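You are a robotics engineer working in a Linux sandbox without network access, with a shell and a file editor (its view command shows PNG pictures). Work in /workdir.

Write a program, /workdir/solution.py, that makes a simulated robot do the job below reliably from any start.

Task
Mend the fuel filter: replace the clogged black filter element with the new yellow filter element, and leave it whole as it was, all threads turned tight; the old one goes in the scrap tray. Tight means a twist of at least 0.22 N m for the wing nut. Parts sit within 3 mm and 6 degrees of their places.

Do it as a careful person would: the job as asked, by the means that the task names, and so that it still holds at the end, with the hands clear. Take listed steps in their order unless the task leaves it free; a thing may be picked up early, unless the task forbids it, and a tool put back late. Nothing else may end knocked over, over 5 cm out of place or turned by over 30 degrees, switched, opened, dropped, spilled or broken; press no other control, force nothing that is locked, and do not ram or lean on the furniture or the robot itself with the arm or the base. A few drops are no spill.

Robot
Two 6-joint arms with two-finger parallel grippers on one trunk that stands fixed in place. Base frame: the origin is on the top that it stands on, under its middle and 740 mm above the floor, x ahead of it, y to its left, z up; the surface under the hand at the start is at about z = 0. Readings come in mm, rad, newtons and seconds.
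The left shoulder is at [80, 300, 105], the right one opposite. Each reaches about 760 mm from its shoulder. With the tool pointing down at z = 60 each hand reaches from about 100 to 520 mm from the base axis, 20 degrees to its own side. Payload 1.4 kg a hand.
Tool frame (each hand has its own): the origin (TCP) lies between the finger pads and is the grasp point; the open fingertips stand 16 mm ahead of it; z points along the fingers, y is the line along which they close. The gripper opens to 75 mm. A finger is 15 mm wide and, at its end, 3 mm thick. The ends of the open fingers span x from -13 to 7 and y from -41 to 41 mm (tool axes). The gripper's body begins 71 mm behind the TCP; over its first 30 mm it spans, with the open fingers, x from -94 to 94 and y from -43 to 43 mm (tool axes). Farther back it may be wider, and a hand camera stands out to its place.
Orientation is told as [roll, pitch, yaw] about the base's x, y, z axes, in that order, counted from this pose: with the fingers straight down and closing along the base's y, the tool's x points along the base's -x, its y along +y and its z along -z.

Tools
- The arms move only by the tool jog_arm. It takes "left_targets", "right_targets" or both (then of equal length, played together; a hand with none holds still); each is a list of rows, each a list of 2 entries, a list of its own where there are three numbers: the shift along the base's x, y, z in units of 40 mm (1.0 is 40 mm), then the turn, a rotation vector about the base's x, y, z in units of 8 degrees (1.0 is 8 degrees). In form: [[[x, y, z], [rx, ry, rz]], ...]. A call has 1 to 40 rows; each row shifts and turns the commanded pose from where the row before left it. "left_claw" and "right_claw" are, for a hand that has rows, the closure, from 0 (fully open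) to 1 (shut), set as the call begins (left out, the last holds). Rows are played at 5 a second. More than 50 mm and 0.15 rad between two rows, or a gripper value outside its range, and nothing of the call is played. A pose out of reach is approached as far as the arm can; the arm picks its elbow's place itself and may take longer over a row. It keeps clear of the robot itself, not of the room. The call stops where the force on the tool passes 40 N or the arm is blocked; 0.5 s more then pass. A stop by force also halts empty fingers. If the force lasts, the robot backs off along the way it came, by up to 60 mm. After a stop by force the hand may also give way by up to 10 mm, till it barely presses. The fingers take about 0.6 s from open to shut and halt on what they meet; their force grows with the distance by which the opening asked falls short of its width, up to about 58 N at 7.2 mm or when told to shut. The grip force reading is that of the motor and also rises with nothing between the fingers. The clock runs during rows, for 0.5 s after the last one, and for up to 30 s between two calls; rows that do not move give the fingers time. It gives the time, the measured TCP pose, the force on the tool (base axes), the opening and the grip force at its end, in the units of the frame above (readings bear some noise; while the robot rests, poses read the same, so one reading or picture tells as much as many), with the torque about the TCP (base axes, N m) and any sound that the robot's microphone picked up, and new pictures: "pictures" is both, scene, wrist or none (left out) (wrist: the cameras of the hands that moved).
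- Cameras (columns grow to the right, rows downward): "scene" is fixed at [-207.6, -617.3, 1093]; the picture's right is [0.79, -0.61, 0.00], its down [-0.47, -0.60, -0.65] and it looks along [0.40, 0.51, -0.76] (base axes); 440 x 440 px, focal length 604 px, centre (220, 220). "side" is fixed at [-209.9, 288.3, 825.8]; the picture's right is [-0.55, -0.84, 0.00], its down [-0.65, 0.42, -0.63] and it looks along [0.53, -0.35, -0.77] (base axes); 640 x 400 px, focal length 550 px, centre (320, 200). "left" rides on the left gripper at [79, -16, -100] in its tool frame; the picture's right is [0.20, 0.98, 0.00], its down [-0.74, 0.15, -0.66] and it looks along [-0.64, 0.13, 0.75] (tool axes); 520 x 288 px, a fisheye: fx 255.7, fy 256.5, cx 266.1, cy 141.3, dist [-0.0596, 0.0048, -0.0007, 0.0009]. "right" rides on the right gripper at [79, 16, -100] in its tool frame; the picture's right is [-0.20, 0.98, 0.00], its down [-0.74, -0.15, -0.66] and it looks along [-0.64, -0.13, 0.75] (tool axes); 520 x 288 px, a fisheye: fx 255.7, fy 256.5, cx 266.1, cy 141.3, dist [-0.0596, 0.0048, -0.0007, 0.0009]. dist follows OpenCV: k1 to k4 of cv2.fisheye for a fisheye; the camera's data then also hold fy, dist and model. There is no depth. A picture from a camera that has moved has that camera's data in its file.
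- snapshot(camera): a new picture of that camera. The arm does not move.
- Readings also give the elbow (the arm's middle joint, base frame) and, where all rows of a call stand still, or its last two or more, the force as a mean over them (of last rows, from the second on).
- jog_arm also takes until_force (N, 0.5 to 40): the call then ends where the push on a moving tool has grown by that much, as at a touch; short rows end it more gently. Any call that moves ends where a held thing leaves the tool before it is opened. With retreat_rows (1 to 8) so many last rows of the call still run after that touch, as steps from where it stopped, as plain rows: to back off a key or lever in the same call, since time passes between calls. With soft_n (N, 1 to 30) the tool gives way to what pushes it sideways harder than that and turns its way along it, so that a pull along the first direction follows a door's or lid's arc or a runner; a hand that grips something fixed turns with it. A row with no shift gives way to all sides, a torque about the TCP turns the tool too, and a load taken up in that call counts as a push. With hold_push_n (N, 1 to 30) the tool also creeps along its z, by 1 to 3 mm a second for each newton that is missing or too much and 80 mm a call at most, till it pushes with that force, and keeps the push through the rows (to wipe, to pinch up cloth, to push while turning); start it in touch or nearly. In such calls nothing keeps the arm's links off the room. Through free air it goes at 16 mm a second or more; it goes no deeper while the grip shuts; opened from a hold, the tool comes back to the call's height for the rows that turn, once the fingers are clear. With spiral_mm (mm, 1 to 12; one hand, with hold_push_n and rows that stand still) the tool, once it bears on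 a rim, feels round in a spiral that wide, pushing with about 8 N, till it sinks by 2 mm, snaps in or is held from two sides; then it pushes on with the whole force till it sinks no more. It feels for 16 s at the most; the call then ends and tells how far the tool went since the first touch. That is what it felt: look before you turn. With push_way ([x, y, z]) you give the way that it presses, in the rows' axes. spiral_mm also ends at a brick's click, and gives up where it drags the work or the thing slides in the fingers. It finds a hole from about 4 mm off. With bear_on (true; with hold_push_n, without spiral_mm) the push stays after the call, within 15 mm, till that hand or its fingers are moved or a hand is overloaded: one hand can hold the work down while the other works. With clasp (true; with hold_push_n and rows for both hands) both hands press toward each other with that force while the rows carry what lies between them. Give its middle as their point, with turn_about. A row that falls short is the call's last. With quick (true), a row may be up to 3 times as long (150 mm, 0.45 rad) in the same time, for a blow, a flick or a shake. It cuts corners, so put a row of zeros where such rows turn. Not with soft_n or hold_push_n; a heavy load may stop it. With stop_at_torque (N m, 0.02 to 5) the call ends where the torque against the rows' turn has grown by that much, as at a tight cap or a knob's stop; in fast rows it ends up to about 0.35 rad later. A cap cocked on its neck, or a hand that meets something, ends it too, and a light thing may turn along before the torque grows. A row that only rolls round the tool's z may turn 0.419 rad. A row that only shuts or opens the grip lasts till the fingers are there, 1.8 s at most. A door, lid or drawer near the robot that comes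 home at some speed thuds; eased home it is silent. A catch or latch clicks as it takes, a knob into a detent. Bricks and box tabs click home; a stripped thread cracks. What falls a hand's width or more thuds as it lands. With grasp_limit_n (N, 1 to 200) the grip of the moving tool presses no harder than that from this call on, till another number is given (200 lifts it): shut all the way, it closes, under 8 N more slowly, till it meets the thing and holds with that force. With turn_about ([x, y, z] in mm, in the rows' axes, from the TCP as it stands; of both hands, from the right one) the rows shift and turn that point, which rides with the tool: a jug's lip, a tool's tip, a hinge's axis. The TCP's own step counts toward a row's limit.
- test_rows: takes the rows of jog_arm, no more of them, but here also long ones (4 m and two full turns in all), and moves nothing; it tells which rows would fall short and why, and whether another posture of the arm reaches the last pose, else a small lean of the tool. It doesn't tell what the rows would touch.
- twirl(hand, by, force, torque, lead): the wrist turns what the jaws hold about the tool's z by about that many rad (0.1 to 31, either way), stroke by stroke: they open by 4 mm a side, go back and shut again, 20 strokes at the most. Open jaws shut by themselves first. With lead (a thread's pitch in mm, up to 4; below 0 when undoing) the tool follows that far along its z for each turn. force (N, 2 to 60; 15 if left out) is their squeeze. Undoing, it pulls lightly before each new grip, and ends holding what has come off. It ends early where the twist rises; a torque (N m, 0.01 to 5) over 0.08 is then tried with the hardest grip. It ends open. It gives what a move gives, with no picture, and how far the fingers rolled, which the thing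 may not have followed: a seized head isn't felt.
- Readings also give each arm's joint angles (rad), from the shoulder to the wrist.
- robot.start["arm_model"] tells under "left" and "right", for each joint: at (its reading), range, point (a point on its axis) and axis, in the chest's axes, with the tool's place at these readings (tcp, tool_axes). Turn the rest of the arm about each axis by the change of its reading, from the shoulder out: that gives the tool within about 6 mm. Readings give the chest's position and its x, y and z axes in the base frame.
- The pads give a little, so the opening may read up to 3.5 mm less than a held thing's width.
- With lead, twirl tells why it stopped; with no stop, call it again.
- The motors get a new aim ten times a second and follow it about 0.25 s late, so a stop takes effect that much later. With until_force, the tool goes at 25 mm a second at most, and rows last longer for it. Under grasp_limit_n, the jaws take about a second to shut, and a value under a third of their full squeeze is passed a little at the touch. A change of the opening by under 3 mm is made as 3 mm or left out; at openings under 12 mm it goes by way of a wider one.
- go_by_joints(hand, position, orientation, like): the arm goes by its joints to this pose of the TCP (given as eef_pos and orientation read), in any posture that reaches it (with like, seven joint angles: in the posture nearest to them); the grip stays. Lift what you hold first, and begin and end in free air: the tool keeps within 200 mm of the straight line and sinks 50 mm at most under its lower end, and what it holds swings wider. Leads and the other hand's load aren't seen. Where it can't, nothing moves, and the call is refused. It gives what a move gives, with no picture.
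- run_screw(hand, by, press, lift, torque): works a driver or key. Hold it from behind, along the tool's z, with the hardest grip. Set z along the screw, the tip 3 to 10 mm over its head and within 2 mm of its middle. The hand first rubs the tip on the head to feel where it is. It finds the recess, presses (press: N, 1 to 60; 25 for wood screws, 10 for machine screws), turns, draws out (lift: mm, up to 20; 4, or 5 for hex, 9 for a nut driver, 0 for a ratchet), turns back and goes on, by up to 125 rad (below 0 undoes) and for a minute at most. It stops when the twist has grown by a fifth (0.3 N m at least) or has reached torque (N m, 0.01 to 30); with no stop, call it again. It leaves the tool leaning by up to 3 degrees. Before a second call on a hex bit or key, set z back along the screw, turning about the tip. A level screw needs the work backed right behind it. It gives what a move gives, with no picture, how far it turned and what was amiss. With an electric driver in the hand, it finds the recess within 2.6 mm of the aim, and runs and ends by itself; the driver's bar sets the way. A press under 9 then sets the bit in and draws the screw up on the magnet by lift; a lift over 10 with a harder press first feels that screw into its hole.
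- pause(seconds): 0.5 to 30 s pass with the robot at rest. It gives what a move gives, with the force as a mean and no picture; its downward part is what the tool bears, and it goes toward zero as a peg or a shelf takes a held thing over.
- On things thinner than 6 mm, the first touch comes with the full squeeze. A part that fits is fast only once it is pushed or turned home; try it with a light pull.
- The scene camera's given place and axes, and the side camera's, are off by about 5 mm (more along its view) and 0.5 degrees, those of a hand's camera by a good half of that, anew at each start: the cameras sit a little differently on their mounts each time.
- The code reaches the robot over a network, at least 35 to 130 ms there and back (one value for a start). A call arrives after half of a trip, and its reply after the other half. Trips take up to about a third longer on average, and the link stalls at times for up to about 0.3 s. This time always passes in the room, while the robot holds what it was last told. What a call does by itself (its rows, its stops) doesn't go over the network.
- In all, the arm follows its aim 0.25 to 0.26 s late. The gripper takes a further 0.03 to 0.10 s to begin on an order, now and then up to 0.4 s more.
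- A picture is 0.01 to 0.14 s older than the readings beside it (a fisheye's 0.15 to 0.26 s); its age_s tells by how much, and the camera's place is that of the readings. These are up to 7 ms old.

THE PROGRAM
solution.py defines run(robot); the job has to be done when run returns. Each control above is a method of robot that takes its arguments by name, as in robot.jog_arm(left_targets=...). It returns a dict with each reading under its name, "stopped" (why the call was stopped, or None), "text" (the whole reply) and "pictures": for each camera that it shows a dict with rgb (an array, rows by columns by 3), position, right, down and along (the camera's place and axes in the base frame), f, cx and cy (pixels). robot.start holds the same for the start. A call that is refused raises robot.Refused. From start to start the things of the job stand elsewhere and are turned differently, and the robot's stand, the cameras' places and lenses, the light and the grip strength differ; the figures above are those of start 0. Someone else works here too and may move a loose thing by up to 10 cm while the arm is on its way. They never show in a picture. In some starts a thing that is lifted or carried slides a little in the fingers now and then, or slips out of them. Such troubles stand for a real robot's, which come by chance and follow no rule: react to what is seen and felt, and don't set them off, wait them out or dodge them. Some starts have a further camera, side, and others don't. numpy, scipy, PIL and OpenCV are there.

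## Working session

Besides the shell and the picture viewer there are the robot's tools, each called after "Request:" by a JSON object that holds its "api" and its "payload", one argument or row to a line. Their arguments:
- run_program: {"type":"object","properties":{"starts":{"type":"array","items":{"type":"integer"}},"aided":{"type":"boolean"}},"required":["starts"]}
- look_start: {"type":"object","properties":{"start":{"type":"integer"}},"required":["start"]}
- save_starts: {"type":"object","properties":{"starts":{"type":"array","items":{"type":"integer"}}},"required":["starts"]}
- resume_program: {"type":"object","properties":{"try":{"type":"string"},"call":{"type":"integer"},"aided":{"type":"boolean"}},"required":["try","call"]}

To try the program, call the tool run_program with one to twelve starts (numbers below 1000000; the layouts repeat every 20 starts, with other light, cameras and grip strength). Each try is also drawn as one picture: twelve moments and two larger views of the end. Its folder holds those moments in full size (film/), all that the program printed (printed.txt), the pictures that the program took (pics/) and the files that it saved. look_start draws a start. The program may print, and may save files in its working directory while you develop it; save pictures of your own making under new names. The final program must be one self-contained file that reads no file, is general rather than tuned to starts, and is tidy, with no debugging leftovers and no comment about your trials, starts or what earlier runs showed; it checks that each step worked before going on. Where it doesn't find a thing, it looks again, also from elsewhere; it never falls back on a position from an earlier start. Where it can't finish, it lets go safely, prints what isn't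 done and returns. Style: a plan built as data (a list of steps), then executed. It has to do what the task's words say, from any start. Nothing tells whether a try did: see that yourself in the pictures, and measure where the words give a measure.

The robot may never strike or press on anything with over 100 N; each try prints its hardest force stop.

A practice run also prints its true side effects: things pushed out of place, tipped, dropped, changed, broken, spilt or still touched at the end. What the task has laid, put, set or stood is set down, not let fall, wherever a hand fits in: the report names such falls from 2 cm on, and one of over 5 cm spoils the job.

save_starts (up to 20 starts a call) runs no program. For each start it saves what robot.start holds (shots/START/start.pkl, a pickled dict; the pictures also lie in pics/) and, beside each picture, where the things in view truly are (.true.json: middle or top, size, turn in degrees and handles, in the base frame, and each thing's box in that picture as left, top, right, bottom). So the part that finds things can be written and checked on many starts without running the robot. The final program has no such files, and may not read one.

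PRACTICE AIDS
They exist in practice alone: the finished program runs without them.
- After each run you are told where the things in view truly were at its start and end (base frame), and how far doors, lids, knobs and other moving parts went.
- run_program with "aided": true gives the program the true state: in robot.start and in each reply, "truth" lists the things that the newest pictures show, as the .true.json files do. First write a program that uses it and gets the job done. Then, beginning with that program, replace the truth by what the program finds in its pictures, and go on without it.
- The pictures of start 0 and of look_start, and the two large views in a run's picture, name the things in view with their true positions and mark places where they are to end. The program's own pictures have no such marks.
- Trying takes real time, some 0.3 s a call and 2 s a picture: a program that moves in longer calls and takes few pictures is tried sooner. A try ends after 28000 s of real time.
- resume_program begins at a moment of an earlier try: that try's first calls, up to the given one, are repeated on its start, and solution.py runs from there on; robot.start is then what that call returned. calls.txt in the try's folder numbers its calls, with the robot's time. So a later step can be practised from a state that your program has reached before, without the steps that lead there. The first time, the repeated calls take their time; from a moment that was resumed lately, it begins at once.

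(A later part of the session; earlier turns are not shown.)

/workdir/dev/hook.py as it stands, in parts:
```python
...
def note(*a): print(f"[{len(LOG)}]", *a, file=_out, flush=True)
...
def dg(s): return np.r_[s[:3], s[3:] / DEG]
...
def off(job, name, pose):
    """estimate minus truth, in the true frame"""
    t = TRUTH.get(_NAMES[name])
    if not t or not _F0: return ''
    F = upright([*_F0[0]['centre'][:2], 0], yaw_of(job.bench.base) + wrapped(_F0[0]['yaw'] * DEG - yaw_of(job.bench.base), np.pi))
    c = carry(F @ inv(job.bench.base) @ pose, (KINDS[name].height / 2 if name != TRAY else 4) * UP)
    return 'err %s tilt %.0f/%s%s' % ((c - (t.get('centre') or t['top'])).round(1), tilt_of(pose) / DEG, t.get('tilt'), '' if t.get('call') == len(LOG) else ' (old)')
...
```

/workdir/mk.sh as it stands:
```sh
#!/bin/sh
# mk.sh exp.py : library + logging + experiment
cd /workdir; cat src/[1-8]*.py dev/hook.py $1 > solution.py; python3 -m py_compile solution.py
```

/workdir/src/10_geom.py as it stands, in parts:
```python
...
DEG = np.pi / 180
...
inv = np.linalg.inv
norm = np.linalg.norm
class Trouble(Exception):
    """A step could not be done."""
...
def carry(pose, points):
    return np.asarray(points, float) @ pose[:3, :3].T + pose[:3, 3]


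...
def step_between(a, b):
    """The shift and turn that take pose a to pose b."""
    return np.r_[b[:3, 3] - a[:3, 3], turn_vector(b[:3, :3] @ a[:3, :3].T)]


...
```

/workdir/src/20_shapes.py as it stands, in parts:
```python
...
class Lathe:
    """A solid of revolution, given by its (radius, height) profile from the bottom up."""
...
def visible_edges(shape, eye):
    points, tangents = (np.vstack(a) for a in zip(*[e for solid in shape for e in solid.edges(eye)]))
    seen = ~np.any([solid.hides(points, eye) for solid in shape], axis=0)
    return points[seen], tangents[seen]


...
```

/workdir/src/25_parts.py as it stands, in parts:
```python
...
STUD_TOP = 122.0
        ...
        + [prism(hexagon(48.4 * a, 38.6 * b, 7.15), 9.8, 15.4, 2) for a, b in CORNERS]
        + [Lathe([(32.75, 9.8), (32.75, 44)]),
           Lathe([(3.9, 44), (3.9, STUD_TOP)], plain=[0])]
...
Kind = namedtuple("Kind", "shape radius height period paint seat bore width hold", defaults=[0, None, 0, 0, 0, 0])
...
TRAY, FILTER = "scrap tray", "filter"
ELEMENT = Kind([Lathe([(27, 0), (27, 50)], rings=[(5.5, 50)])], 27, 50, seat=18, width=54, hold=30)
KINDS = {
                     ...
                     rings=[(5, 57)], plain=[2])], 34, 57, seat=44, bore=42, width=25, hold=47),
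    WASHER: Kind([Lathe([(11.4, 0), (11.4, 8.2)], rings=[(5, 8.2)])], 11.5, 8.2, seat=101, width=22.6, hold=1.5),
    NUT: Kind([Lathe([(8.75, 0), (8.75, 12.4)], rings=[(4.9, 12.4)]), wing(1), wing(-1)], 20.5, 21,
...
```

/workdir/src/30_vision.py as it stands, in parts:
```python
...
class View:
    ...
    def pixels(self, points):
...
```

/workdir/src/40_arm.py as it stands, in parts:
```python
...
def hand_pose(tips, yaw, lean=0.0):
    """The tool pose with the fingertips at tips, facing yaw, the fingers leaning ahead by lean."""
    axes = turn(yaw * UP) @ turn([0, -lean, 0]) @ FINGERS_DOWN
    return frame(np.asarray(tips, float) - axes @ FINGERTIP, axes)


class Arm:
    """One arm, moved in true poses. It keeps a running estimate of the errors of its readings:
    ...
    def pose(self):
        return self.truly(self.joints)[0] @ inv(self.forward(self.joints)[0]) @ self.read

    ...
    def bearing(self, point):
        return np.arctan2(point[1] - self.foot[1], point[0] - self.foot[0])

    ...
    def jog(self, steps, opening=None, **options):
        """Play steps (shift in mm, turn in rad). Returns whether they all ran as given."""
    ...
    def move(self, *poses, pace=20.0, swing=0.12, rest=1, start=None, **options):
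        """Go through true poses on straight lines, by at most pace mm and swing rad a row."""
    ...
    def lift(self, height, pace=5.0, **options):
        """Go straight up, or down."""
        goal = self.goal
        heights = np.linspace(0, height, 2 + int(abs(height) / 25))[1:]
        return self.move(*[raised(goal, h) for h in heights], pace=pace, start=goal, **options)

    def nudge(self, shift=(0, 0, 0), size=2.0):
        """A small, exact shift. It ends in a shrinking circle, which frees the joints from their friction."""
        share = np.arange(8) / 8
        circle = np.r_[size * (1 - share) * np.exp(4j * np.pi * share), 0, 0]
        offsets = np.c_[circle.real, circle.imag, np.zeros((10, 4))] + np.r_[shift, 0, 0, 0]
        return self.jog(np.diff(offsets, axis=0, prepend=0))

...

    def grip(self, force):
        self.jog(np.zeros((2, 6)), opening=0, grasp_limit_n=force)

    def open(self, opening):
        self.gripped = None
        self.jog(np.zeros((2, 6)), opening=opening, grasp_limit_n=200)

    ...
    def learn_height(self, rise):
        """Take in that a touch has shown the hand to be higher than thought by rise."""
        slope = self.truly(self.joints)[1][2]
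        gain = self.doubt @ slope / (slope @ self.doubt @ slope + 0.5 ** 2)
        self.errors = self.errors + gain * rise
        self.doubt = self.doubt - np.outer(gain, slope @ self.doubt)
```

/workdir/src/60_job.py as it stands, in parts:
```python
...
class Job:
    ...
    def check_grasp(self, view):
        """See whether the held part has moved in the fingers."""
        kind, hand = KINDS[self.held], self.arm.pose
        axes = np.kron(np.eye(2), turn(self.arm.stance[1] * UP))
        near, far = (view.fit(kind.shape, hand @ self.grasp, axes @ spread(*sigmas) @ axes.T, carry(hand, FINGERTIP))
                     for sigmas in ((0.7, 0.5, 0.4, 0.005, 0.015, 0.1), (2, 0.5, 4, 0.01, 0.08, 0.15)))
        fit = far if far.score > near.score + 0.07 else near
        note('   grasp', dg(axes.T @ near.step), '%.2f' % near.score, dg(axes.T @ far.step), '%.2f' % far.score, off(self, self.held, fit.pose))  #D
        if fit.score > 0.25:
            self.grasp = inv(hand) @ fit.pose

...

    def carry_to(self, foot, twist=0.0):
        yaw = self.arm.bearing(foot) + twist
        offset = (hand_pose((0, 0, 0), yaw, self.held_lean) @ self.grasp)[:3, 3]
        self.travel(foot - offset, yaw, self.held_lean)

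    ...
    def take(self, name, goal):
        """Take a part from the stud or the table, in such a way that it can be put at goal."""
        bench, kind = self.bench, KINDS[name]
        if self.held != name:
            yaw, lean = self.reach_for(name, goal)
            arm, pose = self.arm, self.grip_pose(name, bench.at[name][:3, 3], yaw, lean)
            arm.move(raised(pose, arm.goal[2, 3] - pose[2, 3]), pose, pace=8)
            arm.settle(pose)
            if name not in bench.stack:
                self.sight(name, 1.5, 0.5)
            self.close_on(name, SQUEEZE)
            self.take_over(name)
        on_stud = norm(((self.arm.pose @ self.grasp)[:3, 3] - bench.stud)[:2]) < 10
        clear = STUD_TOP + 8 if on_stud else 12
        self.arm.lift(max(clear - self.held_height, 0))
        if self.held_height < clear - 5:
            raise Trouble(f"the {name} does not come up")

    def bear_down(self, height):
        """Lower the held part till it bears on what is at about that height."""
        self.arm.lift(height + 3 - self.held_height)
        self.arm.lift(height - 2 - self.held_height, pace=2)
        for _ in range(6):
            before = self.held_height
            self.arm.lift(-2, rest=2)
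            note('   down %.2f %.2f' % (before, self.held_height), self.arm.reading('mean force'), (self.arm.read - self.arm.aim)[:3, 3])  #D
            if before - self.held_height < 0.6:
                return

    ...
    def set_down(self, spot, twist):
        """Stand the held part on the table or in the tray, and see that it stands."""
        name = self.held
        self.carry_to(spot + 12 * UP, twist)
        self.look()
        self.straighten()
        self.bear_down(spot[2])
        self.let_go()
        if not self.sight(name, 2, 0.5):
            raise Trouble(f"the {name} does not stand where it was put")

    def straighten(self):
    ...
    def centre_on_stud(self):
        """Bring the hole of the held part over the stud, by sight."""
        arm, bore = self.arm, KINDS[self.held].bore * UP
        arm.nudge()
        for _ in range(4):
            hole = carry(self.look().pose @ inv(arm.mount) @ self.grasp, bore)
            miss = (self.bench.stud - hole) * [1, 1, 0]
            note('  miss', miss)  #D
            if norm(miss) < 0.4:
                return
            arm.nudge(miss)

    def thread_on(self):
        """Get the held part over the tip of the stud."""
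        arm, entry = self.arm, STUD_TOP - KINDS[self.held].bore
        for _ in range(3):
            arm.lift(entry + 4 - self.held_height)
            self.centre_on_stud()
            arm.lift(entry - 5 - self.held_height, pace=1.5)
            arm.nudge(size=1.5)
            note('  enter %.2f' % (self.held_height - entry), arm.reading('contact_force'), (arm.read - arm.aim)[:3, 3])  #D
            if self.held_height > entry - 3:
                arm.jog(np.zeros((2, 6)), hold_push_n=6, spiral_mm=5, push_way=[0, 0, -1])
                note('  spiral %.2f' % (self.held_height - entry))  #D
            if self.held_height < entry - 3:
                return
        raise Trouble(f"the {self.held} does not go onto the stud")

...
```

View /tmp/a.png

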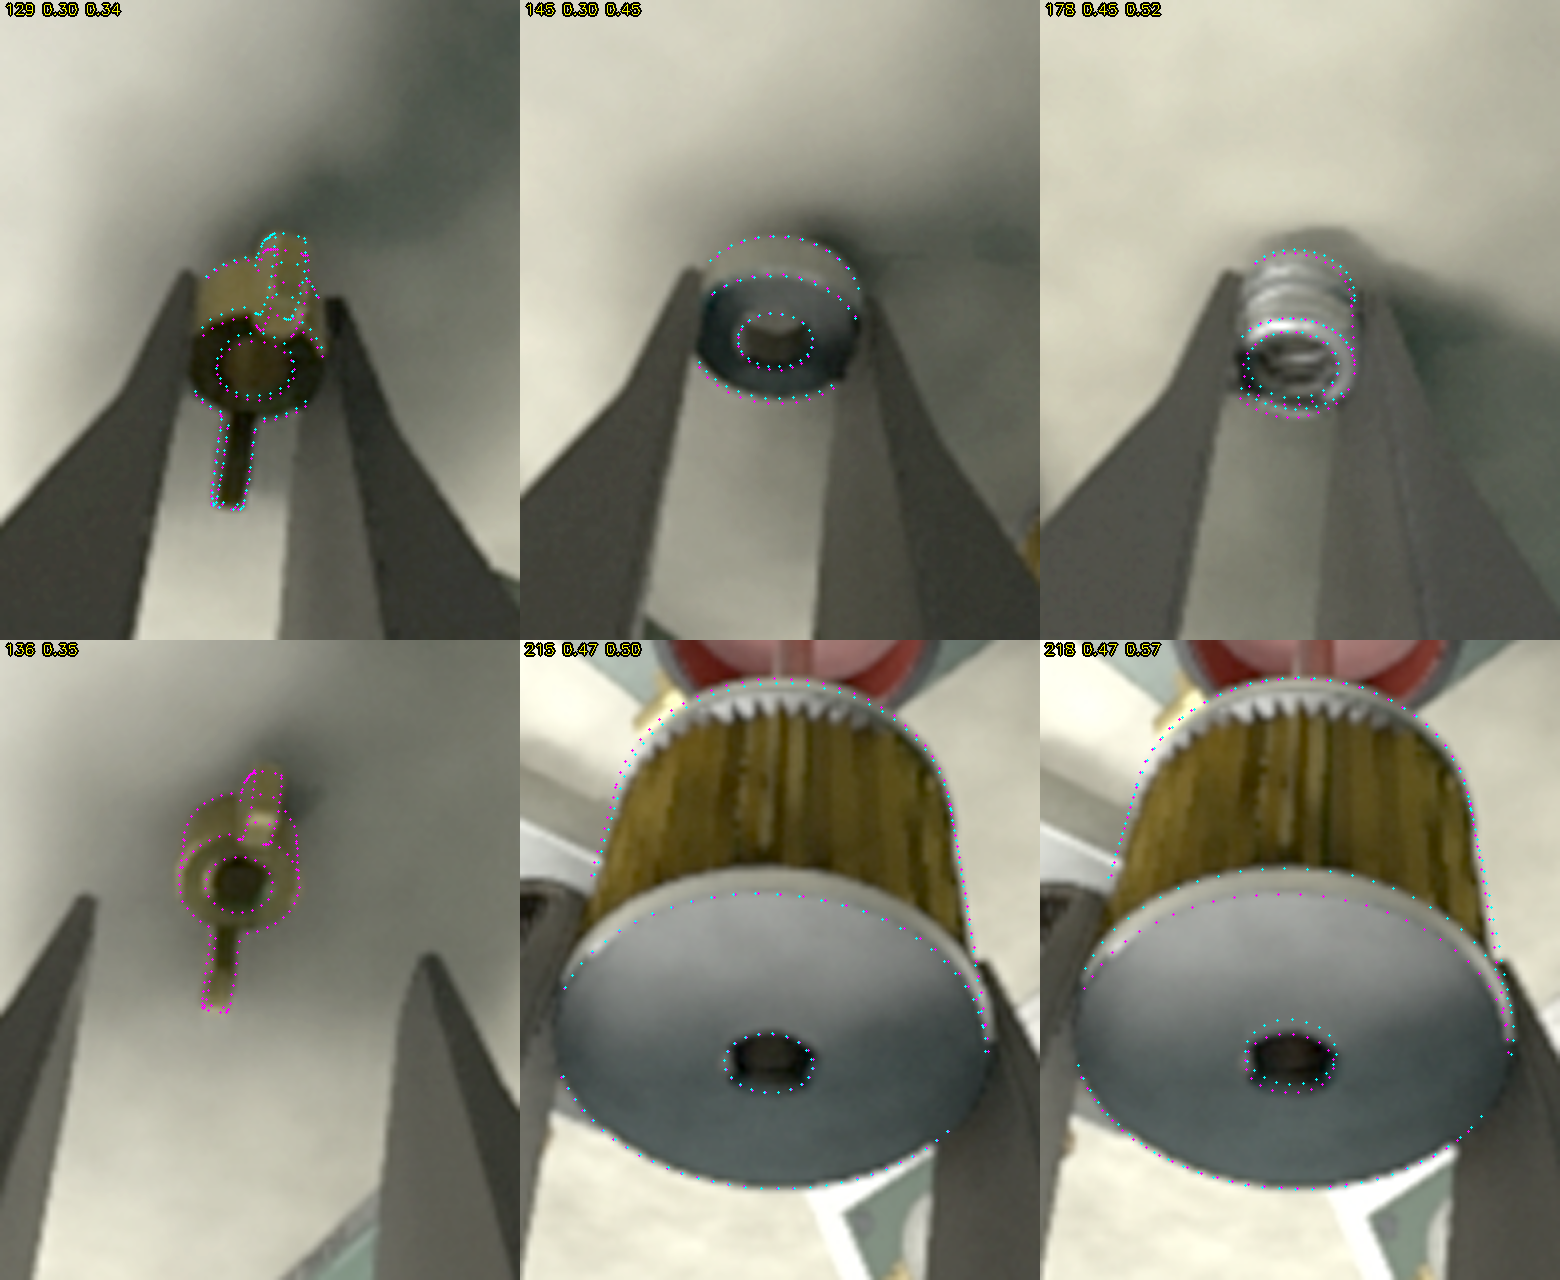

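```bash
cd /workdir && python3 - <<'E'
s=open('src/25_parts.py').read()
s=s.replace("Kind([Lathe([(27, 0), (27, 50)], rings=[(5.5, 50)])], 27, 50, seat=18, width=54, hold=30)","Kind([Lathe([(27, 0), (27, 2.9), (26.2, 2.9), (26.2, 47.1), (27, 47.1), (27, 50)],\n                      rings=[(5.3, 50)], plain=[2, 3])], 27, 50, seat=18, width=54, hold=30)")
s=s.replace("Lathe([(32.75, 9.8), (32.75, 44)])","Lathe([(32.75, 9.8), (32.75, 44)], rings=[(29, 44)])")
s=s.replace("[(11.4, 0), (11.4, 8.2)], rings=[(5, 8.2)])], 11.5, 8.2","[(11.2, 0), (11.2, 8)], rings=[(4.9, 8)])], 11.5, 8")
open('src/25_parts.py','w').write(s)
E
cat > dev/e3.py <<'E'
def main(robot):
    a=Arm(robot,'left');rng=np.random.default_rng(0)
    def circ(n,per): k=np.arange(n);return (1-k/n)*np.exp(2j*np.pi*k/per)
    def mk(n,per,xy=0,z=0,rot=0):
        c=circ(n,per)*(np.exp(.8j) if per==2 else 1);return np.vstack([np.c_[xy*c.real,xy*c.imag,z*c.real,rot*DEG*c.real,rot*DEG*c.imag,rot*DEG*c.real],np.zeros((2,6))])
    D={'none':mk(1,4),'xy2':mk(8,4,2),'xy4':mk(8,4,4),'xyz3':mk(12,4,3,3),'r1.5':mk(8,4,rot=1.5),'r2.5':mk(12,4,rot=2.5),'r1.5x12':mk(12,4,rot=1.5),'r1.5x12z':mk(12,4,z=2,rot=1.5),'r2p3':mk(12,3,rot=2),'r1.5x18':mk(18,6,rot=1.5)}
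    for c,l in (([250,40,135],.1),([150,120,20],.1)):
        a.move(hand_pose([200,200,135],-.5,.1),hand_pose(c,a.bearing(c),l));base=a.aim.copy()
        for k,o in D.items():
            E=[]
            for i in range(6):
                s=np.r_[rng.normal(size=3)*4,rng.normal(size=3)*.01]
                a.jog(np.vstack([s,np.zeros(6),-s/2,-s/2,np.zeros(6),np.diff(o,axis=0,prepend=0)]));E.append(dg(step_between(a.aim,a.read)))
            note('%9s'%k,np.mean(E,0),np.std(E,0))
E
./mk.sh dev/e3.py
```

```text
(no output)
```

Request:
{"api": "run_program", "payload": {
  "starts": [0,9],
  "aided": true
}}

```text
start 0: the program ran to its end; ended at 502 s after 122 calls; force stops 0; side effects: none; picture: runs/009_start0/film.png
truly, at the start (base frame, mm): yellow filter element middle [287.0, 200.0, 25.0], turned -48.0 degrees; filter lid middle [248.0, 41.0, 73.0], turned -87.0 degrees; nylon sealing washer middle [248.0, 41.0, 105.0], turned -87.0 degrees; wing nut middle [248.0, 41.0, 120.0], turned -87.0 degrees; scrap top [290.0, -111.0, 4.0], turned -75.0 degrees; delivery valve middle [340.0, -279.0, 23.0], turned -87.0 degrees; copper washer middle [342.0, -330.0, 21.0], turned -87.0 degrees; pump barrel middle [337.0, -223.0, 36.0], turned -87.0 degrees; valve spring middle [344.0, -380.0, 22.0], turned -87.0 degrees; delivery valve middle [295.0, -281.0, 23.0], turned -87.0 degrees; copper washer middle [297.0, -333.0, 21.0], turned -87.0 degrees; pump barrel middle [292.0, -225.0, 36.0], turned -87.0 degrees; valve spring middle [300.0, -382.0, 22.0], turned -87.0 degrees; parts board middle [273.0, -304.0, 22.0], turned -87.0 degrees; delivery valve middle [250.0, -283.0, 23.0], turned -87.0 degrees; copper washer middle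 [252.0, -335.0, 21.0], turned -87.0 degrees
truly, at the end (base frame, mm): yellow filter element middle [287.0, 200.0, 25.0], turned -48.0 degrees; filter lid middle [248.0, 41.0, 73.0], turned -87.0 degrees; nylon sealing washer middle [248.0, 41.0, 105.0], turned -87.0 degrees; wing nut middle [248.0, 41.0, 120.0], turned -87.0 degrees; scrap top [290.0, -111.0, 4.0], turned -75.0 degrees; delivery valve middle [340.0, -279.0, 23.0], turned -87.0 degrees; copper washer middle [342.0, -330.0, 21.0], turned -87.0 degrees; pump barrel middle [337.0, -223.0, 36.0], turned -87.0 degrees; valve spring middle [344.0, -380.0, 22.0], turned -87.0 degrees; delivery valve middle [295.0, -281.0, 23.0], turned -87.0 degrees; copper washer middle [297.0, -333.0, 21.0], turned -87.0 degrees; pump barrel middle [292.0, -225.0, 36.0], turned -87.0 degrees; valve spring middle [300.0, -382.0, 22.0], turned -87.0 degrees; parts board middle [273.0, -304.0, 22.0], turned -87.0 degrees; delivery valve middle [250.0, -283.0, 23.0], turned -87.0 degrees; copper washer middle [252.0, -335.0, 21.0], turned -87.0 degrees

start 9: the program ran to its end; ended at 493 s after 122 calls; force stops 0; side effects: none; picture: runs/009_start9/film.png
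truly, at the start (base frame, mm): yellow filter element middle [125.0, 80.0, 25.0], turned -7.0 degrees; filter lid middle [263.0, 34.0, 73.0], turned -95.0 degrees; nylon sealing washer middle [263.0, 34.0, 105.0], turned -95.0 degrees; wing nut middle [263.0, 34.0, 120.0], turned -95.0 degrees; scrap top [153.0, -99.0, 4.0], turned -104.0 degrees; pump barrel middle [316.0, -239.0, 36.0], turned -95.0 degrees; delivery valve middle [311.0, -295.0, 23.0], turned -95.0 degrees; copper washer middle [306.0, -346.0, 21.0], turned -95.0 degrees; pump barrel middle [271.0, -235.0, 36.0], turned -95.0 degrees; delivery valve middle [266.0, -291.0, 23.0], turned -95.0 degrees; valve spring middle [301.0, -396.0, 22.0], turned -95.0 degrees; copper washer middle [261.0, -342.0, 21.0], turned -95.0 degrees; parts board middle [241.0, -310.0, 22.0], turned -95.0 degrees; valve spring middle [257.0, -392.0, 22.0], turned -95.0 degrees; pump barrel middle [226.0, -231.0, 36.0], turned -95.0 degrees; delivery valve middle [221.0, -287.0, 23.0], turned -95.0 degrees
truly, at the end (base frame, mm): yellow filter element middle [117.0, 42.0, 25.0], turned -3.0 degrees; filter lid middle [263.0, 34.0, 73.0], turned -95.0 degrees; nylon sealing washer middle [263.0, 34.0, 105.0], turned -95.0 degrees; wing nut middle [263.0, 34.0, 120.0], turned -95.0 degrees; scrap top [153.0, -99.0, 4.0], turned -104.0 degrees; pump barrel middle [316.0, -239.0, 36.0], turned -95.0 degrees; delivery valve middle [311.0, -295.0, 23.0], turned -95.0 degrees; copper washer middle [306.0, -346.0, 21.0], turned -95.0 degrees; pump barrel middle [271.0, -235.0, 36.0], turned -95.0 degrees; delivery valve middle [266.0, -291.0, 23.0], turned -95.0 degrees; valve spring middle [301.0, -396.0, 22.0], turned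 -95.0 degrees; copper washer middle [261.0, -342.0, 21.0], turned -95.0 degrees; parts board middle [241.0, -310.0, 22.0], turned -95.0 degrees; valve spring middle [257.0, -392.0, 22.0], turned -95.0 degrees; pump barrel middle [226.0, -231.0, 36.0], turned -95.0 degrees; delivery valve middle [221.0, -287.0, 23.0], turned -95.0 degrees
```

```bash
cd /workdir && cat runs/009_*/out.txt | cut -c1-150
```

```text
[7]      none [-0.42  1.18  1.01 -0.04 -0.23  0.08] [0.52 0.88 1.09 0.21 0.14 0.17]
[13]       xy2 [-0.03  0.65  0.13  0.11  0.04  0.21] [0.36 0.92 0.77 0.25 0.17 0.05]
[19]       xy4 [-0.48 -0.34 -0.21  0.16  0.16  0.06] [0.36 0.45 0.91 0.12 0.11 0.05]
[25]      xyz3 [-0.4  -0.    0.23  0.13  0.15  0.09] [0.49 0.31 0.28 0.09 0.1  0.09]
[31]      r1.5 [-0.73  0.63  0.28  0.08  0.05  0.06] [0.57 0.38 0.64 0.07 0.12 0.11]
[37]      r2.5 [-0.97  0.23  0.51  0.08  0.04 -0.1 ] [0.29 0.65 0.85 0.11 0.08 0.17]
[43]   r1.5x12 [-0.35  0.56  0.29  0.13  0.13 -0.02] [0.61 0.59 0.8  0.06 0.08 0.16]
[49]  r1.5x12z [-0.93  0.5   0.13  0.17  0.21  0.  ] [0.49 0.44 0.43 0.18 0.1  0.05]
[55]      r2p3 [-0.93  0.2   0.66 -0.01  0.14 -0.13] [0.25 0.39 0.59 0.06 0.12 0.18]
[61]   r1.5x18 [-0.88  0.36  0.54 -0.08  0.17 -0.19] [0.39 0.26 0.87 0.04 0.12 0.09]
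[68]      none [-0.55  1.95 -0.82  0.07  0.19 -0.31] [0.7  1.08 0.65 0.26 0.11 0.08]
[74]       xy2 [-0.25  0.58  0.17  0.1   0.19 -0.27] [0.88 0.47 0.38 0.11 0.13 0.08]
[80]       xy4 [ 0.08  0.38  0.03  0.11  0.12 -0.09] [0.38 0.54 0.64 0.14 0.2  0.14]
[86]      xyz3 [-0.1   0.93  0.15  0.01  0.01 -0.09] [0.36 0.6  0.35 0.09 0.1  0.16]
[92]      r1.5 [-0.5   0.93  0.23 -0.06  0.06 -0.18] [0.59 0.41 0.07 0.04 0.16 0.06]
[98]      r2.5 [-0.9   0.78  0.25 -0.03  0.19 -0.18] [0.33 0.46 0.18 0.04 0.13 0.09]
[104]   r1.5x12 [-0.78  0.96 -0.35 -0.02  0.23 -0.08] [0.39 0.6  0.4  0.12 0.1  0.15]
[110]  r1.5x12z [-0.98  0.65  0.25 -0.07  0.24 -0.09] [0.4  0.42 0.54 0.16 0.05 0.11]
[116]      r2p3 [-0.82  0.21  0.1  -0.18  0.12 -0.34] [0.49 0.27 0.42 0.04 0.08 0.1 ]
[122]   r1.5x18 [-1.1   0.13 -0.02 -0.3   0.09 -0.35] [0.31 0.38 0.49 0.13 0.1  0.14]
[122] cpu 0.441490323
[7]      none [-0.13  0.03  1.16 -0.04 -0.08 -0.03] [0.63 0.7  0.64 0.13 0.16 0.2 ]
[13]       xy2 [-0.41 -0.37  0.38  0.14  0.28 -0.03] [0.31 0.35 0.79 0.21 0.19 0.08]
[19]       xy4 [-0.43 -1.14  0.58  0.02  0.29  0.11] [0.25 0.4  0.4  0.13 0.09 0.11]
[25]      xyz3 [-0.25 -0.59  0.78  0.12  0.28  0.07] [0.38 0.48 0.43 0.1  0.07 0.11]
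[31]      r1.5 [-0.2  -0.74  0.38  0.05  0.2   0.05] [0.42 0.36 0.24 0.09 0.03 0.09]
[37]      r2.5 [ 0.07 -0.19  0.45  0.13  0.26 -0.08] [0.35 0.46 0.35 0.1  0.13 0.06]
[43]   r1.5x12 [-0.13 -0.27  0.75  0.09  0.17 -0.03] [0.27 0.49 0.34 0.12 0.09 0.06]
[49]  r1.5x12z [-0.03 -0.31  1.1   0.03  0.23 -0.07] [0.15 0.28 0.47 0.12 0.11 0.09]
[55]      r2p3 [-0.35 -0.71  0.88 -0.04  0.29 -0.15] [0.19 0.41 0.22 0.09 0.07 0.14]
[61]   r1.5x18 [-0.28 -0.82  1.28 -0.16  0.24 -0.27] [0.24 0.29 0.64 0.08 0.03 0.11]
[68]      none [-0.5   1.53  0.83  0.26  0.39 -0.28] [1.   1.57 1.17 0.45 0.27 0.11]
[74]       xy2 [-0.46  0.45  0.68  0.02  0.33 -0.25] [0.79 0.78 0.22 0.11 0.26 0.11]
[80]       xy4 [-0.28 -0.2   0.35  0.13  0.26 -0.15] [0.15 0.48 0.08 0.18 0.17 0.11]
[86]      xyz3 [ 0.24  0.18  0.87  0.17  0.08 -0.07] [0.31 0.25 0.11 0.09 0.14 0.07]
[92]      r1.5 [-0.21  0.06  0.58 -0.01  0.29 -0.17] [0.23 0.31 0.4  0.18 0.07 0.05]
[98]      r2.5 [-0.26  0.16  0.53  0.01  0.29 -0.24] [0.21 0.26 0.3  0.05 0.09 0.05]
[104]   r1.5x12 [-0.55  0.15  0.57 -0.05  0.29 -0.13] [0.24 0.41 0.2  0.09 0.06 0.09]
[110]  r1.5x12z [-0.18 -0.55  0.77 -0.07  0.27 -0.15] [0.2  0.11 0.24 0.1  0.09 0.04]
[116]      r2p3 [-0.63 -0.1   0.38 -0.11  0.2  -0.26] [0.56 0.21 0.38 0.13 0.06 0.13]
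[122]   r1.5x18 [-0.73 -0.47  0.13 -0.27  0.28 -0.39] [0.33 0.41 0.26 0.1  0.07 0.07]
[122] cpu 0.45057112200000005
```

```bash
cd /workdir && python3 - <<'E'
s=open('src/40_arm.py').read()
a=s.index('    def nudge(self');b=s.index('    def grip(self')
s=s[:a]+'''    def nudge(self, shift=(0, 0, 0), size=3.0, bob=1.0):
        """A small, exact shift. It ends in a shrinking circle, which frees the joints from their friction."""
        share = np.arange(12) / 12
        circle = np.r_[(1 - share) * np.exp(6j * np.pi * share), 0, 0]
        offsets = np.c_[size * circle.real, size * circle.imag, bob * circle.real] + shift
        return self.jog(np.c_[np.diff(offsets, axis=0, prepend=0), np.zeros_like(offsets)])

    def settle(self, pose):
        """Work off what the soft joints have left between the hand and a pose."""
        self.nudge()
        miss = step_between(self.pose, pose)[:3]
        if norm(miss) > 7:
            raise Trouble(f"something is in the way of the {self.side} hand")
        if norm(miss) > 0.7:
            self.nudge(miss)

'''+s[b:]
open('src/40_arm.py','w').write(s)
s=open('src/60_job.py').read()
s=s.replace('''        clear = STUD_TOP + 8 if on_stud else 12
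        self.arm.lift(max(clear - self.held_height, 0))
        if self.held_height < clear - 5:
''','''        clear = STUD_TOP + 8 if on_stud else 12
        self.bring_foot_to(max(clear, self.held_height))
        if self.held_height < clear - 7:
''')
s=s.replace('''    def carry_to(self''','''    def bring_foot_to(self, height, pace=5.0):
        self.arm.lift(height - (self.arm.goal @ self.grasp)[2, 3], pace)

    def carry_to(self''')
s=s.replace('''        self.arm.lift(height + 3 - self.held_height)
        self.arm.lift(height - 2 - self.held_height, pace=2)
''','''        self.bring_foot_to(height - 1, pace=3)
''')
s=s.replace('''        self.bear_down(spot[2])
''','''        self.bear_down(spot[2])
        if abs(spot[2] - self.held_height) > 9:
            raise Trouble(f"the {name} does not come down flat")
        self.arm.learn_height(spot[2] - self.held_height)
''')
s=s.replace('''        arm.nudge()
        for _ in range(4):
            hole''','''        arm.nudge(bob=3)
        for _ in range(4):
            hole''').replace('''            if norm(miss) < 0.4:
                return
            arm.nudge(miss)''','''            if norm(miss) < 0.55:
                return
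            arm.nudge(miss, bob=3)''')
s=s.replace("arm.lift(entry + 4 - self.held_height)","self.bring_foot_to(entry + 5)").replace("arm.lift(entry - 5 - self.held_height, pace=1.5)","self.bring_foot_to(entry - 6, pace=2)").replace("arm.nudge(size=1.5)","note('  first %.2f' % (self.held_height - entry))  #D\n            arm.nudge(size=2.5, bob=0)")
s=s.replace('''        fit = far if far.score > near.score + 0.07 else near
''','''        points = visible_edges(kind.shape, carry(inv(near.pose), view.pose[:3, 3]))[0]
        apart = norm(view.pixels(carry(near.pose, points)) - view.pixels(carry(far.pose, points)), axis=1).mean()
        fit = far if far.score > near.score + 0.07 and apart > 1.2 else near
''').replace("'%.2f' % far.score, off(","'%.2f %.1f' % (far.score, apart), off(")
open('src/60_job.py','w').write(s)
E
./mk.sh; cat > dev/o.sh <<'E'
#!/bin/sh
# o.sh run frompattern [exclude]
awk "/$2/{p=1}p" /workdir/runs/$1/out.txt | grep -v '^ ' | grep -Ev "${3:- self }" | sed 's/  */ /g' | cut -c1-${4:-210}
E
chmod +x dev/o.sh
```

```text
(no output)
```

Request:
{"api": "run_program", "payload": {
  "starts": [0],
  "aided": true
}}

```text
start 0: the program ran to its end; ended at 913 s after 404 calls; force stops 0; side effects: none; picture: runs/010_start0/film.png
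truly, at the start (base frame, mm): yellow filter element middle [287.0, 200.0, 25.0], turned -48.0 degrees; filter lid middle [248.0, 41.0, 73.0], turned -87.0 degrees; nylon sealing washer middle [248.0, 41.0, 105.0], turned -87.0 degrees; wing nut middle [248.0, 41.0, 120.0], turned -87.0 degrees; scrap top [290.0, -111.0, 4.0], turned -75.0 degrees; delivery valve middle [340.0, -279.0, 23.0], turned -87.0 degrees; copper washer middle [342.0, -330.0, 21.0], turned -87.0 degrees; pump barrel middle [337.0, -223.0, 36.0], turned -87.0 degrees; valve spring middle [344.0, -380.0, 22.0], turned -87.0 degrees; delivery valve middle [295.0, -281.0, 23.0], turned -87.0 degrees; copper washer middle [297.0, -333.0, 21.0], turned -87.0 degrees; pump barrel middle [292.0, -225.0, 36.0], turned -87.0 degrees; valve spring middle [300.0, -382.0, 22.0], turned -87.0 degrees; parts board middle [273.0, -304.0, 22.0], turned -87.0 degrees; delivery valve middle [250.0, -283.0, 23.0], turned -87.0 degrees; copper washer middle [252.0, -335.0, 21.0], turned -87.0 degrees
truly, at the end (base frame, mm): filter lid middle [247.0, 41.0, 73.0], turned -89.0 degrees; nylon sealing washer middle [248.0, 40.0, 105.0], turned -160.0 degrees; wing nut middle [248.0, 41.0, 121.0], turned 38.0 degrees; clogged black filter element middle [291.0, -111.0, 29.0], turned -94.0 degrees; scrap top [290.0, -111.0, 4.0], turned -75.0 degrees; copper washer middle [252.0, -335.0, 21.0], turned -87.0 degrees; copper washer middle [297.0, -333.0, 21.0], turned -87.0 degrees; valve spring middle [255.0, -385.0, 22.0], turned -87.0 degrees; valve spring middle [300.0, -382.0, 22.0], turned -87.0 degrees; copper washer middle [207.0, -337.0, 21.0], turned -87.0 degrees; delivery valve middle [250.0, -283.0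, 23.0], turned -87.0 degrees; valve spring middle [210.0, -387.0, 22.0], turned -87.0 degrees; delivery valve middle [295.0, -281.0, 23.0], turned -87.0 degrees; copper washer middle [342.0, -330.0, 21.0], turned -87.0 degrees; parts board middle [273.0, -304.0, 22.0], turned -87.0 degrees; valve spring middle [344.0, -380.0, 22.0], turned -87.0 degrees
58, in run
    try: main(Spy(robot))
         ~~~~^^^^^^^^^^^^
  File "solution.py", line 1307, in run
    step.action(job, *step.arguments)
    ~~~~~~~~~~~^^^^^^^^^^^^^^^^^^^^^^
  File "solution.py", line 1275, in tighten
    self.stroke(-1, lean, SQUEEZE, press=2.0 * (height > 115))
    ~~~~~~~~~~~^^^^^^^^^^^^^^^^^^^^^^^^^^^^^^^^^^^^^^^^^^^^^^^
  File "solution.py", line 1143, in stroke
    self.close_on(NUT, force)
    ~~~~~~~~~~~~~^^^^^^^^^^^^
  File "solution.py", line 989, in close_on
    raise Trouble(f"the fingers missed the {name}")
<run_path>.Trouble: the fingers missed the wing nut
```

```bash
cd /workdir && dev/o.sh 010_start0 "put the new"
```

```text
[199] STEP put the new element on the stud
[199] hold left 0.15000000000000002 [0, 0]
[201] sight new element [ 1.28 -1.17 -0.35 -0.19 -0.14 0. ] 0.50 215 z -0.35 yaw 0 err [ 0.4 1.2 -0.4] tilt 0/0
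[205] sight new element [-0.06 -1.04 0.04 0.04 -0.32 0.02] 0.49 217 z -0.31 yaw 0 err [ 0.3 0.1 -0.3] tilt 0/0
[206] grip new element 53.0 27.3
[209] grasp [-0.61 -0.05 0.23 0.11 -0.66 0.54] 0.57 [-0.69 -0.07 0.33 0.15 -0.68 0.45] 0.57 0.1 err [-0.1 0.1 -0.5] tilt 1/0
[212] grasp [-0.02 0.02 0.07 0.06 -0.07 0.18] 0.57 [-0.03 0.02 0.08 0.11 -0.07 0.18] 0.57 0.0 err [0.9 0.4 0. ] tilt 1/1
[212] miss [-0.53 -2.11 -0. ]
[214] grasp [-0.01 0.02 0.01 0.05 0.02 0.18] 0.57 [-0.01 0.01 0.02 0.07 0.02 0.14] 0.57 0.0 err [1.1 0.1 0.2] tilt 1/1
[214] miss [-0.73 -0.03 -0. ]
[216] grasp [-0.01 -0.02 -0. -0.04 0.01 -0.1 ] 0.56 [-0.01 -0.02 -0. -0.08 0.01 -0.03] 0.56 0.1 err [ 0. 0.8 -0.2] tilt 0/1
[216] miss [ 0.19 -0.88 -0. ]
[218] grasp [-0.02 -0.01 0.01 0.02 0.03 0.11] 0.57 [-0.01 -0.01 0.01 0.04 0.03 0.13] 0.57 0.0 err [ 0.9 0.2 -0.3] tilt 1/0
[218] miss [-0.35 0.95 -0. ]
[220] first -7.32
[221] enter -8.90 [0.5, -1.0, -0.6] [ 0.32 2.02 -2.85]
[223] down 18.08 17.97 [0.76, -0.84, 2.4] [0.84 2.6 2.83]
[227] sight new element [-0.53 0.38 0.34 -0.06 -0.06 0. ] 0.52 124 z 18.41 yaw -30 err [ 0.3 -0. 0.4] tilt 0/0
[227] STEP put the spring on the stud
[227] hold left 0.05 [0, 0]
[229] sight spring [ 0.72 0.47 -0.64 0.03 0.1 -0. ] 0.60 86 z -0.65 yaw -40 err [ 1.7 2.1 -0.7] tilt 0/0
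[233] sight spring [ 0.76 -0.51 -0.1 0.06 0.1 -0. ] 0.52 87 z -0.75 yaw -40 err [ 2.4 1.6 -0.8] tilt 0/0
[234] grip spring 16.1 27.8
[237] grasp [-0.01 -0.1 -0.07 0.03 0.85 -0.27] 0.44 [ 0.66 0.09 -1.74 0.06 3.76 -0.47] 0.55 0.6 err [ 0.9 -1.1 -0.8] tilt 0/0
[240] grasp [-0.08 0.1 -0.1 0.03 0.74 -0.23] 0.48 [ 0.44 0.11 -1.45 0.04 2.99 -0.27] 0.57 0.6 err [ 0.8 -1. -2.1] tilt 2/0
[240] miss [-1.06 -4.08 -0. ]
[242] grasp [-0.05 0.03 -0.09 0.03 0.58 -0.44] 0.50 [ 0.38 0.13 -1.15 0.05 2.25 -0.43] 0.57 0.4 err [ 1.3 -0.7 -1.8] tilt 2/0
[242] miss [ 0.72 -0.49 -0. ]
[244] grasp [-0.03 -0.03 -0.08 0.03 0.47 -0.41] 0.54 [ 0.14 0.01 -0.72 0.04 1.93 -0.62] 0.61 0.3 err [ 1.2 -0.5 -1.8] tilt 2/0
[244] miss [-1.2 1.42 -0. ]
[246] grasp [ 0.01 0.04 -0.08 0.02 0.27 -0.28] 0.56 [ 0.63 0.16 -1.17 0.04 1.12 -0.19] 0.58 0.2 err [ 0.4 -0.8 -1.7] tilt 3/0
[246] miss [ 1.32 -1.55 -0. ]
[248] first -7.49
[249] enter -8.46 [-0.4, 0.2, -1.2] [-0.16 4.42 -2.44]
[251] down 67.91 66.20 [1.0, -1.7, 2.89] [0.76 4.06 1.15]
[252] down 66.20 66.20 [1.25, -2.09, 4.02] [0.78 4.08 3.16]
[256] sight spring [ 0.54 -0.29 0.22 -0.01 0.02 -0. ] 0.64 57 z 66.51 yaw -90 err [ 1.9 -0.9 -1.5] tilt 0/0
[256] STEP put the lid on the stud
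[256] hold left 0.2 [0, 0]
[258] sight lid [ 0.19 0.15 -0.09 0.03 -0.06 -0. ] 0.56 312 z -0.41 yaw -109 err [-0.2 0.5 -0.9] tilt 0/0
[262] sight lid [-0. -0.31 0.17 -0.02 0.04 -0.01] 0.53 275 z -0.24 yaw -109 err [-0.2 0.2 -0.7] tilt 0/0
[263] grip lid 23.6 29.0
[266] grasp [-0.1 -0.09 0.12 -0.17 -0.26 0.07] 0.56 [-0.14 -0.08 0.17 -0.22 -0.29 0.04] 0.56 0.0 err [ 1.3 0.4 -0.4] tilt 0/0
[269] grasp [-0.09 -0.01 0.05 -0.05 0.26 0.2 ] 0.58 [-0.1 -0.01 0.07 -0.06 0.26 0.18] 0.59 0.0 err [ 0.8 0.8 -0.9] tilt 1/1
[269] miss [ 0.94 -4.59 -0. ]
[271] grasp [-0.03 -0.01 0.06 -0.01 -0.11 0.07] 0.56 [-0.06 -0.01 0.1 -0.02 -0.14 0.05] 0.56 0.0 err [ 0.8 0.3 -0.6] tilt 0/1
[271] miss [-0.32 -0.02 -0. ]
[272] first -8.84
[273] enter -8.57 [0.6, -0.5, -1.0] [-0.25 4.3 -2.59]
[275] down 43.76 43.75 [1.2, -1.41, 3.64] [-0.83 4.77 2.75]
[279] sight lid [ 0.17 -0.36 -0.31 -0.09 0.14 0. ] 0.54 296 z 43.45 yaw -87 err [ 1.4 0.2 -1.1] tilt 0/0
[279] STEP put the washer on the stud
[279] hold left 0.05 [0, 0]
[281] sight washer [-0.13 0.31 -0.58 -0. 0.02 -0. ] 0.35 82 z 0.04 yaw -104 err [ 0.5 -0.2 0. ] tilt 0/0
[285] sight washer [ 0.25 -1.21 -0.03 0.02 0.02 -0. ] 0.34 82 z 0.01 yaw -104 err [ 0.8 -1.4 0. ] tilt 0/0
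[286] grip washer 21.3 27.7
[289] grasp [ 0.09 0.17 -0.08 -0.01 0.04 1.4 ] 0.38 [ 1.49 0.17 -2.12 0.03 -3.49 3.46] 0.49 0.8 err [ 1.2 0.7 -0.4] tilt 0/1
[292] grasp [ 0.31 0.07 0.01 -0.04 0.38 0.56] 0.49 [ 0.11 -0.01 0.38 -0.17 2.84 1.82] 0.52 0.4 err [ 1.3 0. -0.9] tilt 1/1
[292] miss [-1.49 -5.25 -0. ]
[294] grasp [-0.04 0.05 -0.07 -0.03 0.25 0.53] 0.47 [ 0.98 0.01 -1.85 0.01 -3.95 0.22] 0.52 0.8 err [ 1.2 0.5 -0.8] tilt 1/0
[294] miss [-0.22 0.62 -0. ]
[296] grasp [ 0.08 -0.02 -0.05 -0.03 0.2 -0.06] 0.49 [-0.21 -0.03 0.54 -0.15 2.53 1.17] 0.53 0.5 err [ 1.7 0. -0.7] tilt 1/0
[296] miss [ 0.41 0.04 -0. ]
[297] first -2.02
[298] enter -1.96 [0.4, 0.1, 2.2] [-0.22 5.57 3.93]
[299] >> ['the left tool went since the first touch: [1.9, -1.0, -19.1]', 'stopped in row 2 (left hand): it sank and bears again, or is held from two sides; the commanded pose is now the measured one']
[299] spiral -21.13
[301] down 100.29 100.21 [2.81, -3.42, 5.89] [ 0.62 -0.57 2.17]
[305] sight washer [ 0.08 -0.06 0. -0.02 -0.01 -0. ] 0.49 53 z 100.21 yaw -86 err [ 1.7 -0.4 -0.8] tilt 0/0
[305] STEP put the wing nut on the stud
[305] hold left 0.05 [np.float64(0.008670344905251426), 0]
[307] sight wing nut [ 3.78 0.26 -0.77 0.04 0.02 9.87] 0.45 155 z 1.06 yaw -44 err [1.9 0.7 1.6] tilt 0/0
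[311] sight wing nut [-0.36 -0.51 -0.23 0.07 -0. -0.43] 0.42 152 z 0.83 yaw -45 err [1.5 0.2 1.3] tilt 0/0
[312] grip wing nut 16.9 28.8
[315] grasp [-0.22 -0.22 -0.21 -0.04 0.2 0.07] 0.45 [ 0.51 -0.18 -0.8 -0.11 -3.5 -0.18] 0.45 1.0 err [-1. -0.1 0.3] tilt 1/1
[318] grasp [-0.06 -0.03 -0.03 -0.06 -0.23 -0.05] 0.44 [ 0.16 -0.08 -0.02 -0.15 -2.7 -0.23] 0.45 0.6 err [-0.3 1.1 0.3] tilt 1/0
[318] miss [-1.81 0.92 -0. ]
[320] grasp [ 0.05 0.01 -0.02 -0.07 0.13 0.06] 0.45 [ 0.46 -0.05 -0.16 -0.21 -3.35 -0.29] 0.44 0.9 err [-0. 0.8 0.3] tilt 0/0
[320] miss [ 0.74 0.16 -0. ]
[322] grasp [ 0.02 -0.03 -0.02 -0.06 0.09 0.02] 0.43 [ 0.41 -0.07 -0.16 -0.17 -3.44 -0.3 ] 0.45 0.9 err [-0.8 0.2 0.1] tilt 0/0
[322] miss [ 0.51 -0.33 -0. ]
[324] grasp [-0.03 0.02 -0.04 -0.06 0.15 0.06] 0.45 [ 0.69 0.11 -0.84 -0.24 0.07 0.01] 0.47 0.2 err [0.1 0.8 0.3] tilt 0/0
[324] miss [ 0.2 -0.49 -0. ]
[325] first -5.19
[326] enter -5.29 [0.0, 1.0, 0.4] [ 0.51 -0.84 0.66]
[328] down 116.71 116.61 [1.54, -1.99, 3.86] [ 0.52 -0.81 2.61]
[332] sight wing nut [ 0.27 -0.23 -0.23 0.06 0.03 0.93] 0.49 156 z 116.38 yaw -53 err [ 0.4 -0.1 -0.1] tilt 0/0
[332] STEP turn the wing nut tight
[334] sight wing nut [ 0.1 0.04 0.09 -0.02 0.04 -0.33] 0.44 153 z 116.48 yaw -53 err [ 0.5 -0. -0. ] tilt 0/0
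[337] grip wing nut 16.9 28.1
[338] stroke -90 of -91 [-0.14, -0.06, 0.02] [ 0.35 -0.88 1.49 -0.77 0.46 0.8 ] 16.9
[340] sight wing nut [ 0.05 -0.28 0.56 0.11 0.03 0.72] 0.48 154 z 116.73 yaw -142 err [ 0.1 -0.3 0.2] tilt 0/0
[343] grip wing nut 16.9 28.7
[344] stroke -181 of -181 [-0.05, -0.08, 0.03] [ 0.18 -1.07 0.05 -0.77 0.97 0.62] 16.9
[346] sight wing nut [ 0.1 -0.16 0.33 0.09 0.04 2.31] 0.52 159 z 116.43 yaw 39 err [ 0.1 -0.2 0.9] tilt 0/0
[349] grip wing nut 16.9 28.9
[350] stroke -183 of -183 [0.07, 0.03, 0.02] [-0.39 -0.82 -0.57 -0.74 0.49 0.52] 16.9
[352] sight wing nut [ 0.14 -0.05 -0.23 0.05 0.13 1.68] 0.49 156 z 115.57 yaw -142 err [ 0.2 -0.1 0.1] tilt 0/0
[355] grip wing nut 16.9 28.2
[356] stroke -181 of -182 [-0.03, -0.08, 0.05] [ 0.89 -0.17 -1.21 -0.29 0.47 0.9 ] 16.9
[358] sight wing nut [ 0.1 -0.11 -0.11 0.03 0.08 2.89] 0.49 159 z 114.83 yaw 40 err [ 0.1 -0.1 0.3] tilt 0/0
[361] grip wing nut 16.9 27.9
[362] stroke -183 of -184 [0.0, 0.06, 0.07] [-0.44 -1.27 -3.88 -0.65 0.85 0.62] 16.9
[364] sight wing nut [ 0.11 -0.09 0.07 0.08 0.1 1.57] 0.48 157 z 114.27 yaw -141 err [ 0.1 -0.1 0.8] tilt 0/0
[367] grip wing nut 16.9 27.2
[368] stroke -182 of -182 [-0.04, -0.15, 0.03] [ 0.02 -0.74 -3.93 -0.38 0.69 0.79] 16.9
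[370] sight wing nut [ 0.12 -0.14 0.04 0.03 0.06 1.95] 0.49 159 z 113.68 yaw 39 err [ 0.1 -0.1 0.2] tilt 0/0
[373] grip wing nut 17.1 27.4
[374] stroke -182 of -183 [0.12, -0.03, 0.09] [-0.91 -1.11 -3.75 -0.41 0.74 0.5 ] 16.9
[376] sight wing nut [ 0.2 -0.21 -0.13 0.07 0.04 2.22] 0.51 159 z 112.92 yaw -141 err [ 0.2 -0.2 0.4] tilt 0/0
[379] grip wing nut 16.9 28.2
[380] stroke -182 of -183 [-0.1, -0.1, 0.07] [ 0.27 -0.39 -3.1 -0.79 0.96 0.92] 16.9
[382] sight wing nut [ 0.05 -0.04 0.13 0.02 0.13 1.77] 0.49 159 z 112.41 yaw 39 err [ 0.1 -0. 0.9] tilt 0/0
[385] grip wing nut 16.9 27.6
[386] stroke -182 of -183 [0.15, 0.05, 0.02] [ 0.07 -0.57 -3.01 -0.96 0.62 0.66] 16.9
[388] sight wing nut [ 0.21 0.02 -0.3 -0.06 0.2 2.22] 0.54 159 z 111.48 yaw -141 err [ 0.2 0. -0. ] tilt 0/0
[391] grip wing nut 18.1 28.6
[392] stroke -182 of -183 [-0.07, -0.12, 0.04] [-0.46 -1.06 -1.88 -1.02 1.08 0.64] 16.0
[394] sight wing nut [ 0.03 -0.12 0.13 0.04 -0.08 9.39] 0.49 154 z 110.97 yaw 56 err [ 0. -0.1 0.5] tilt 0/0
[397] grip wing nut 16.9 27.7
[398] stroke -19 of -20 [-0.13, -0.11, 0.03] [ 1.21 0.26 -2.05 -0.5 0.48 0.81] 16.9
[400] sight wing nut [ 0.04 -0.11 0.27 0.04 0.05 0.63] 0.46 158 z 111.18 yaw 38 err [ 0.1 -0.1 0.7] tilt 0/0
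[403] grip wing nut 21.9 28.3
[404] Traceback (most recent call last):
<run_path>.Trouble: the fingers missed the wing nut

[404] cpu 48.395738201
```

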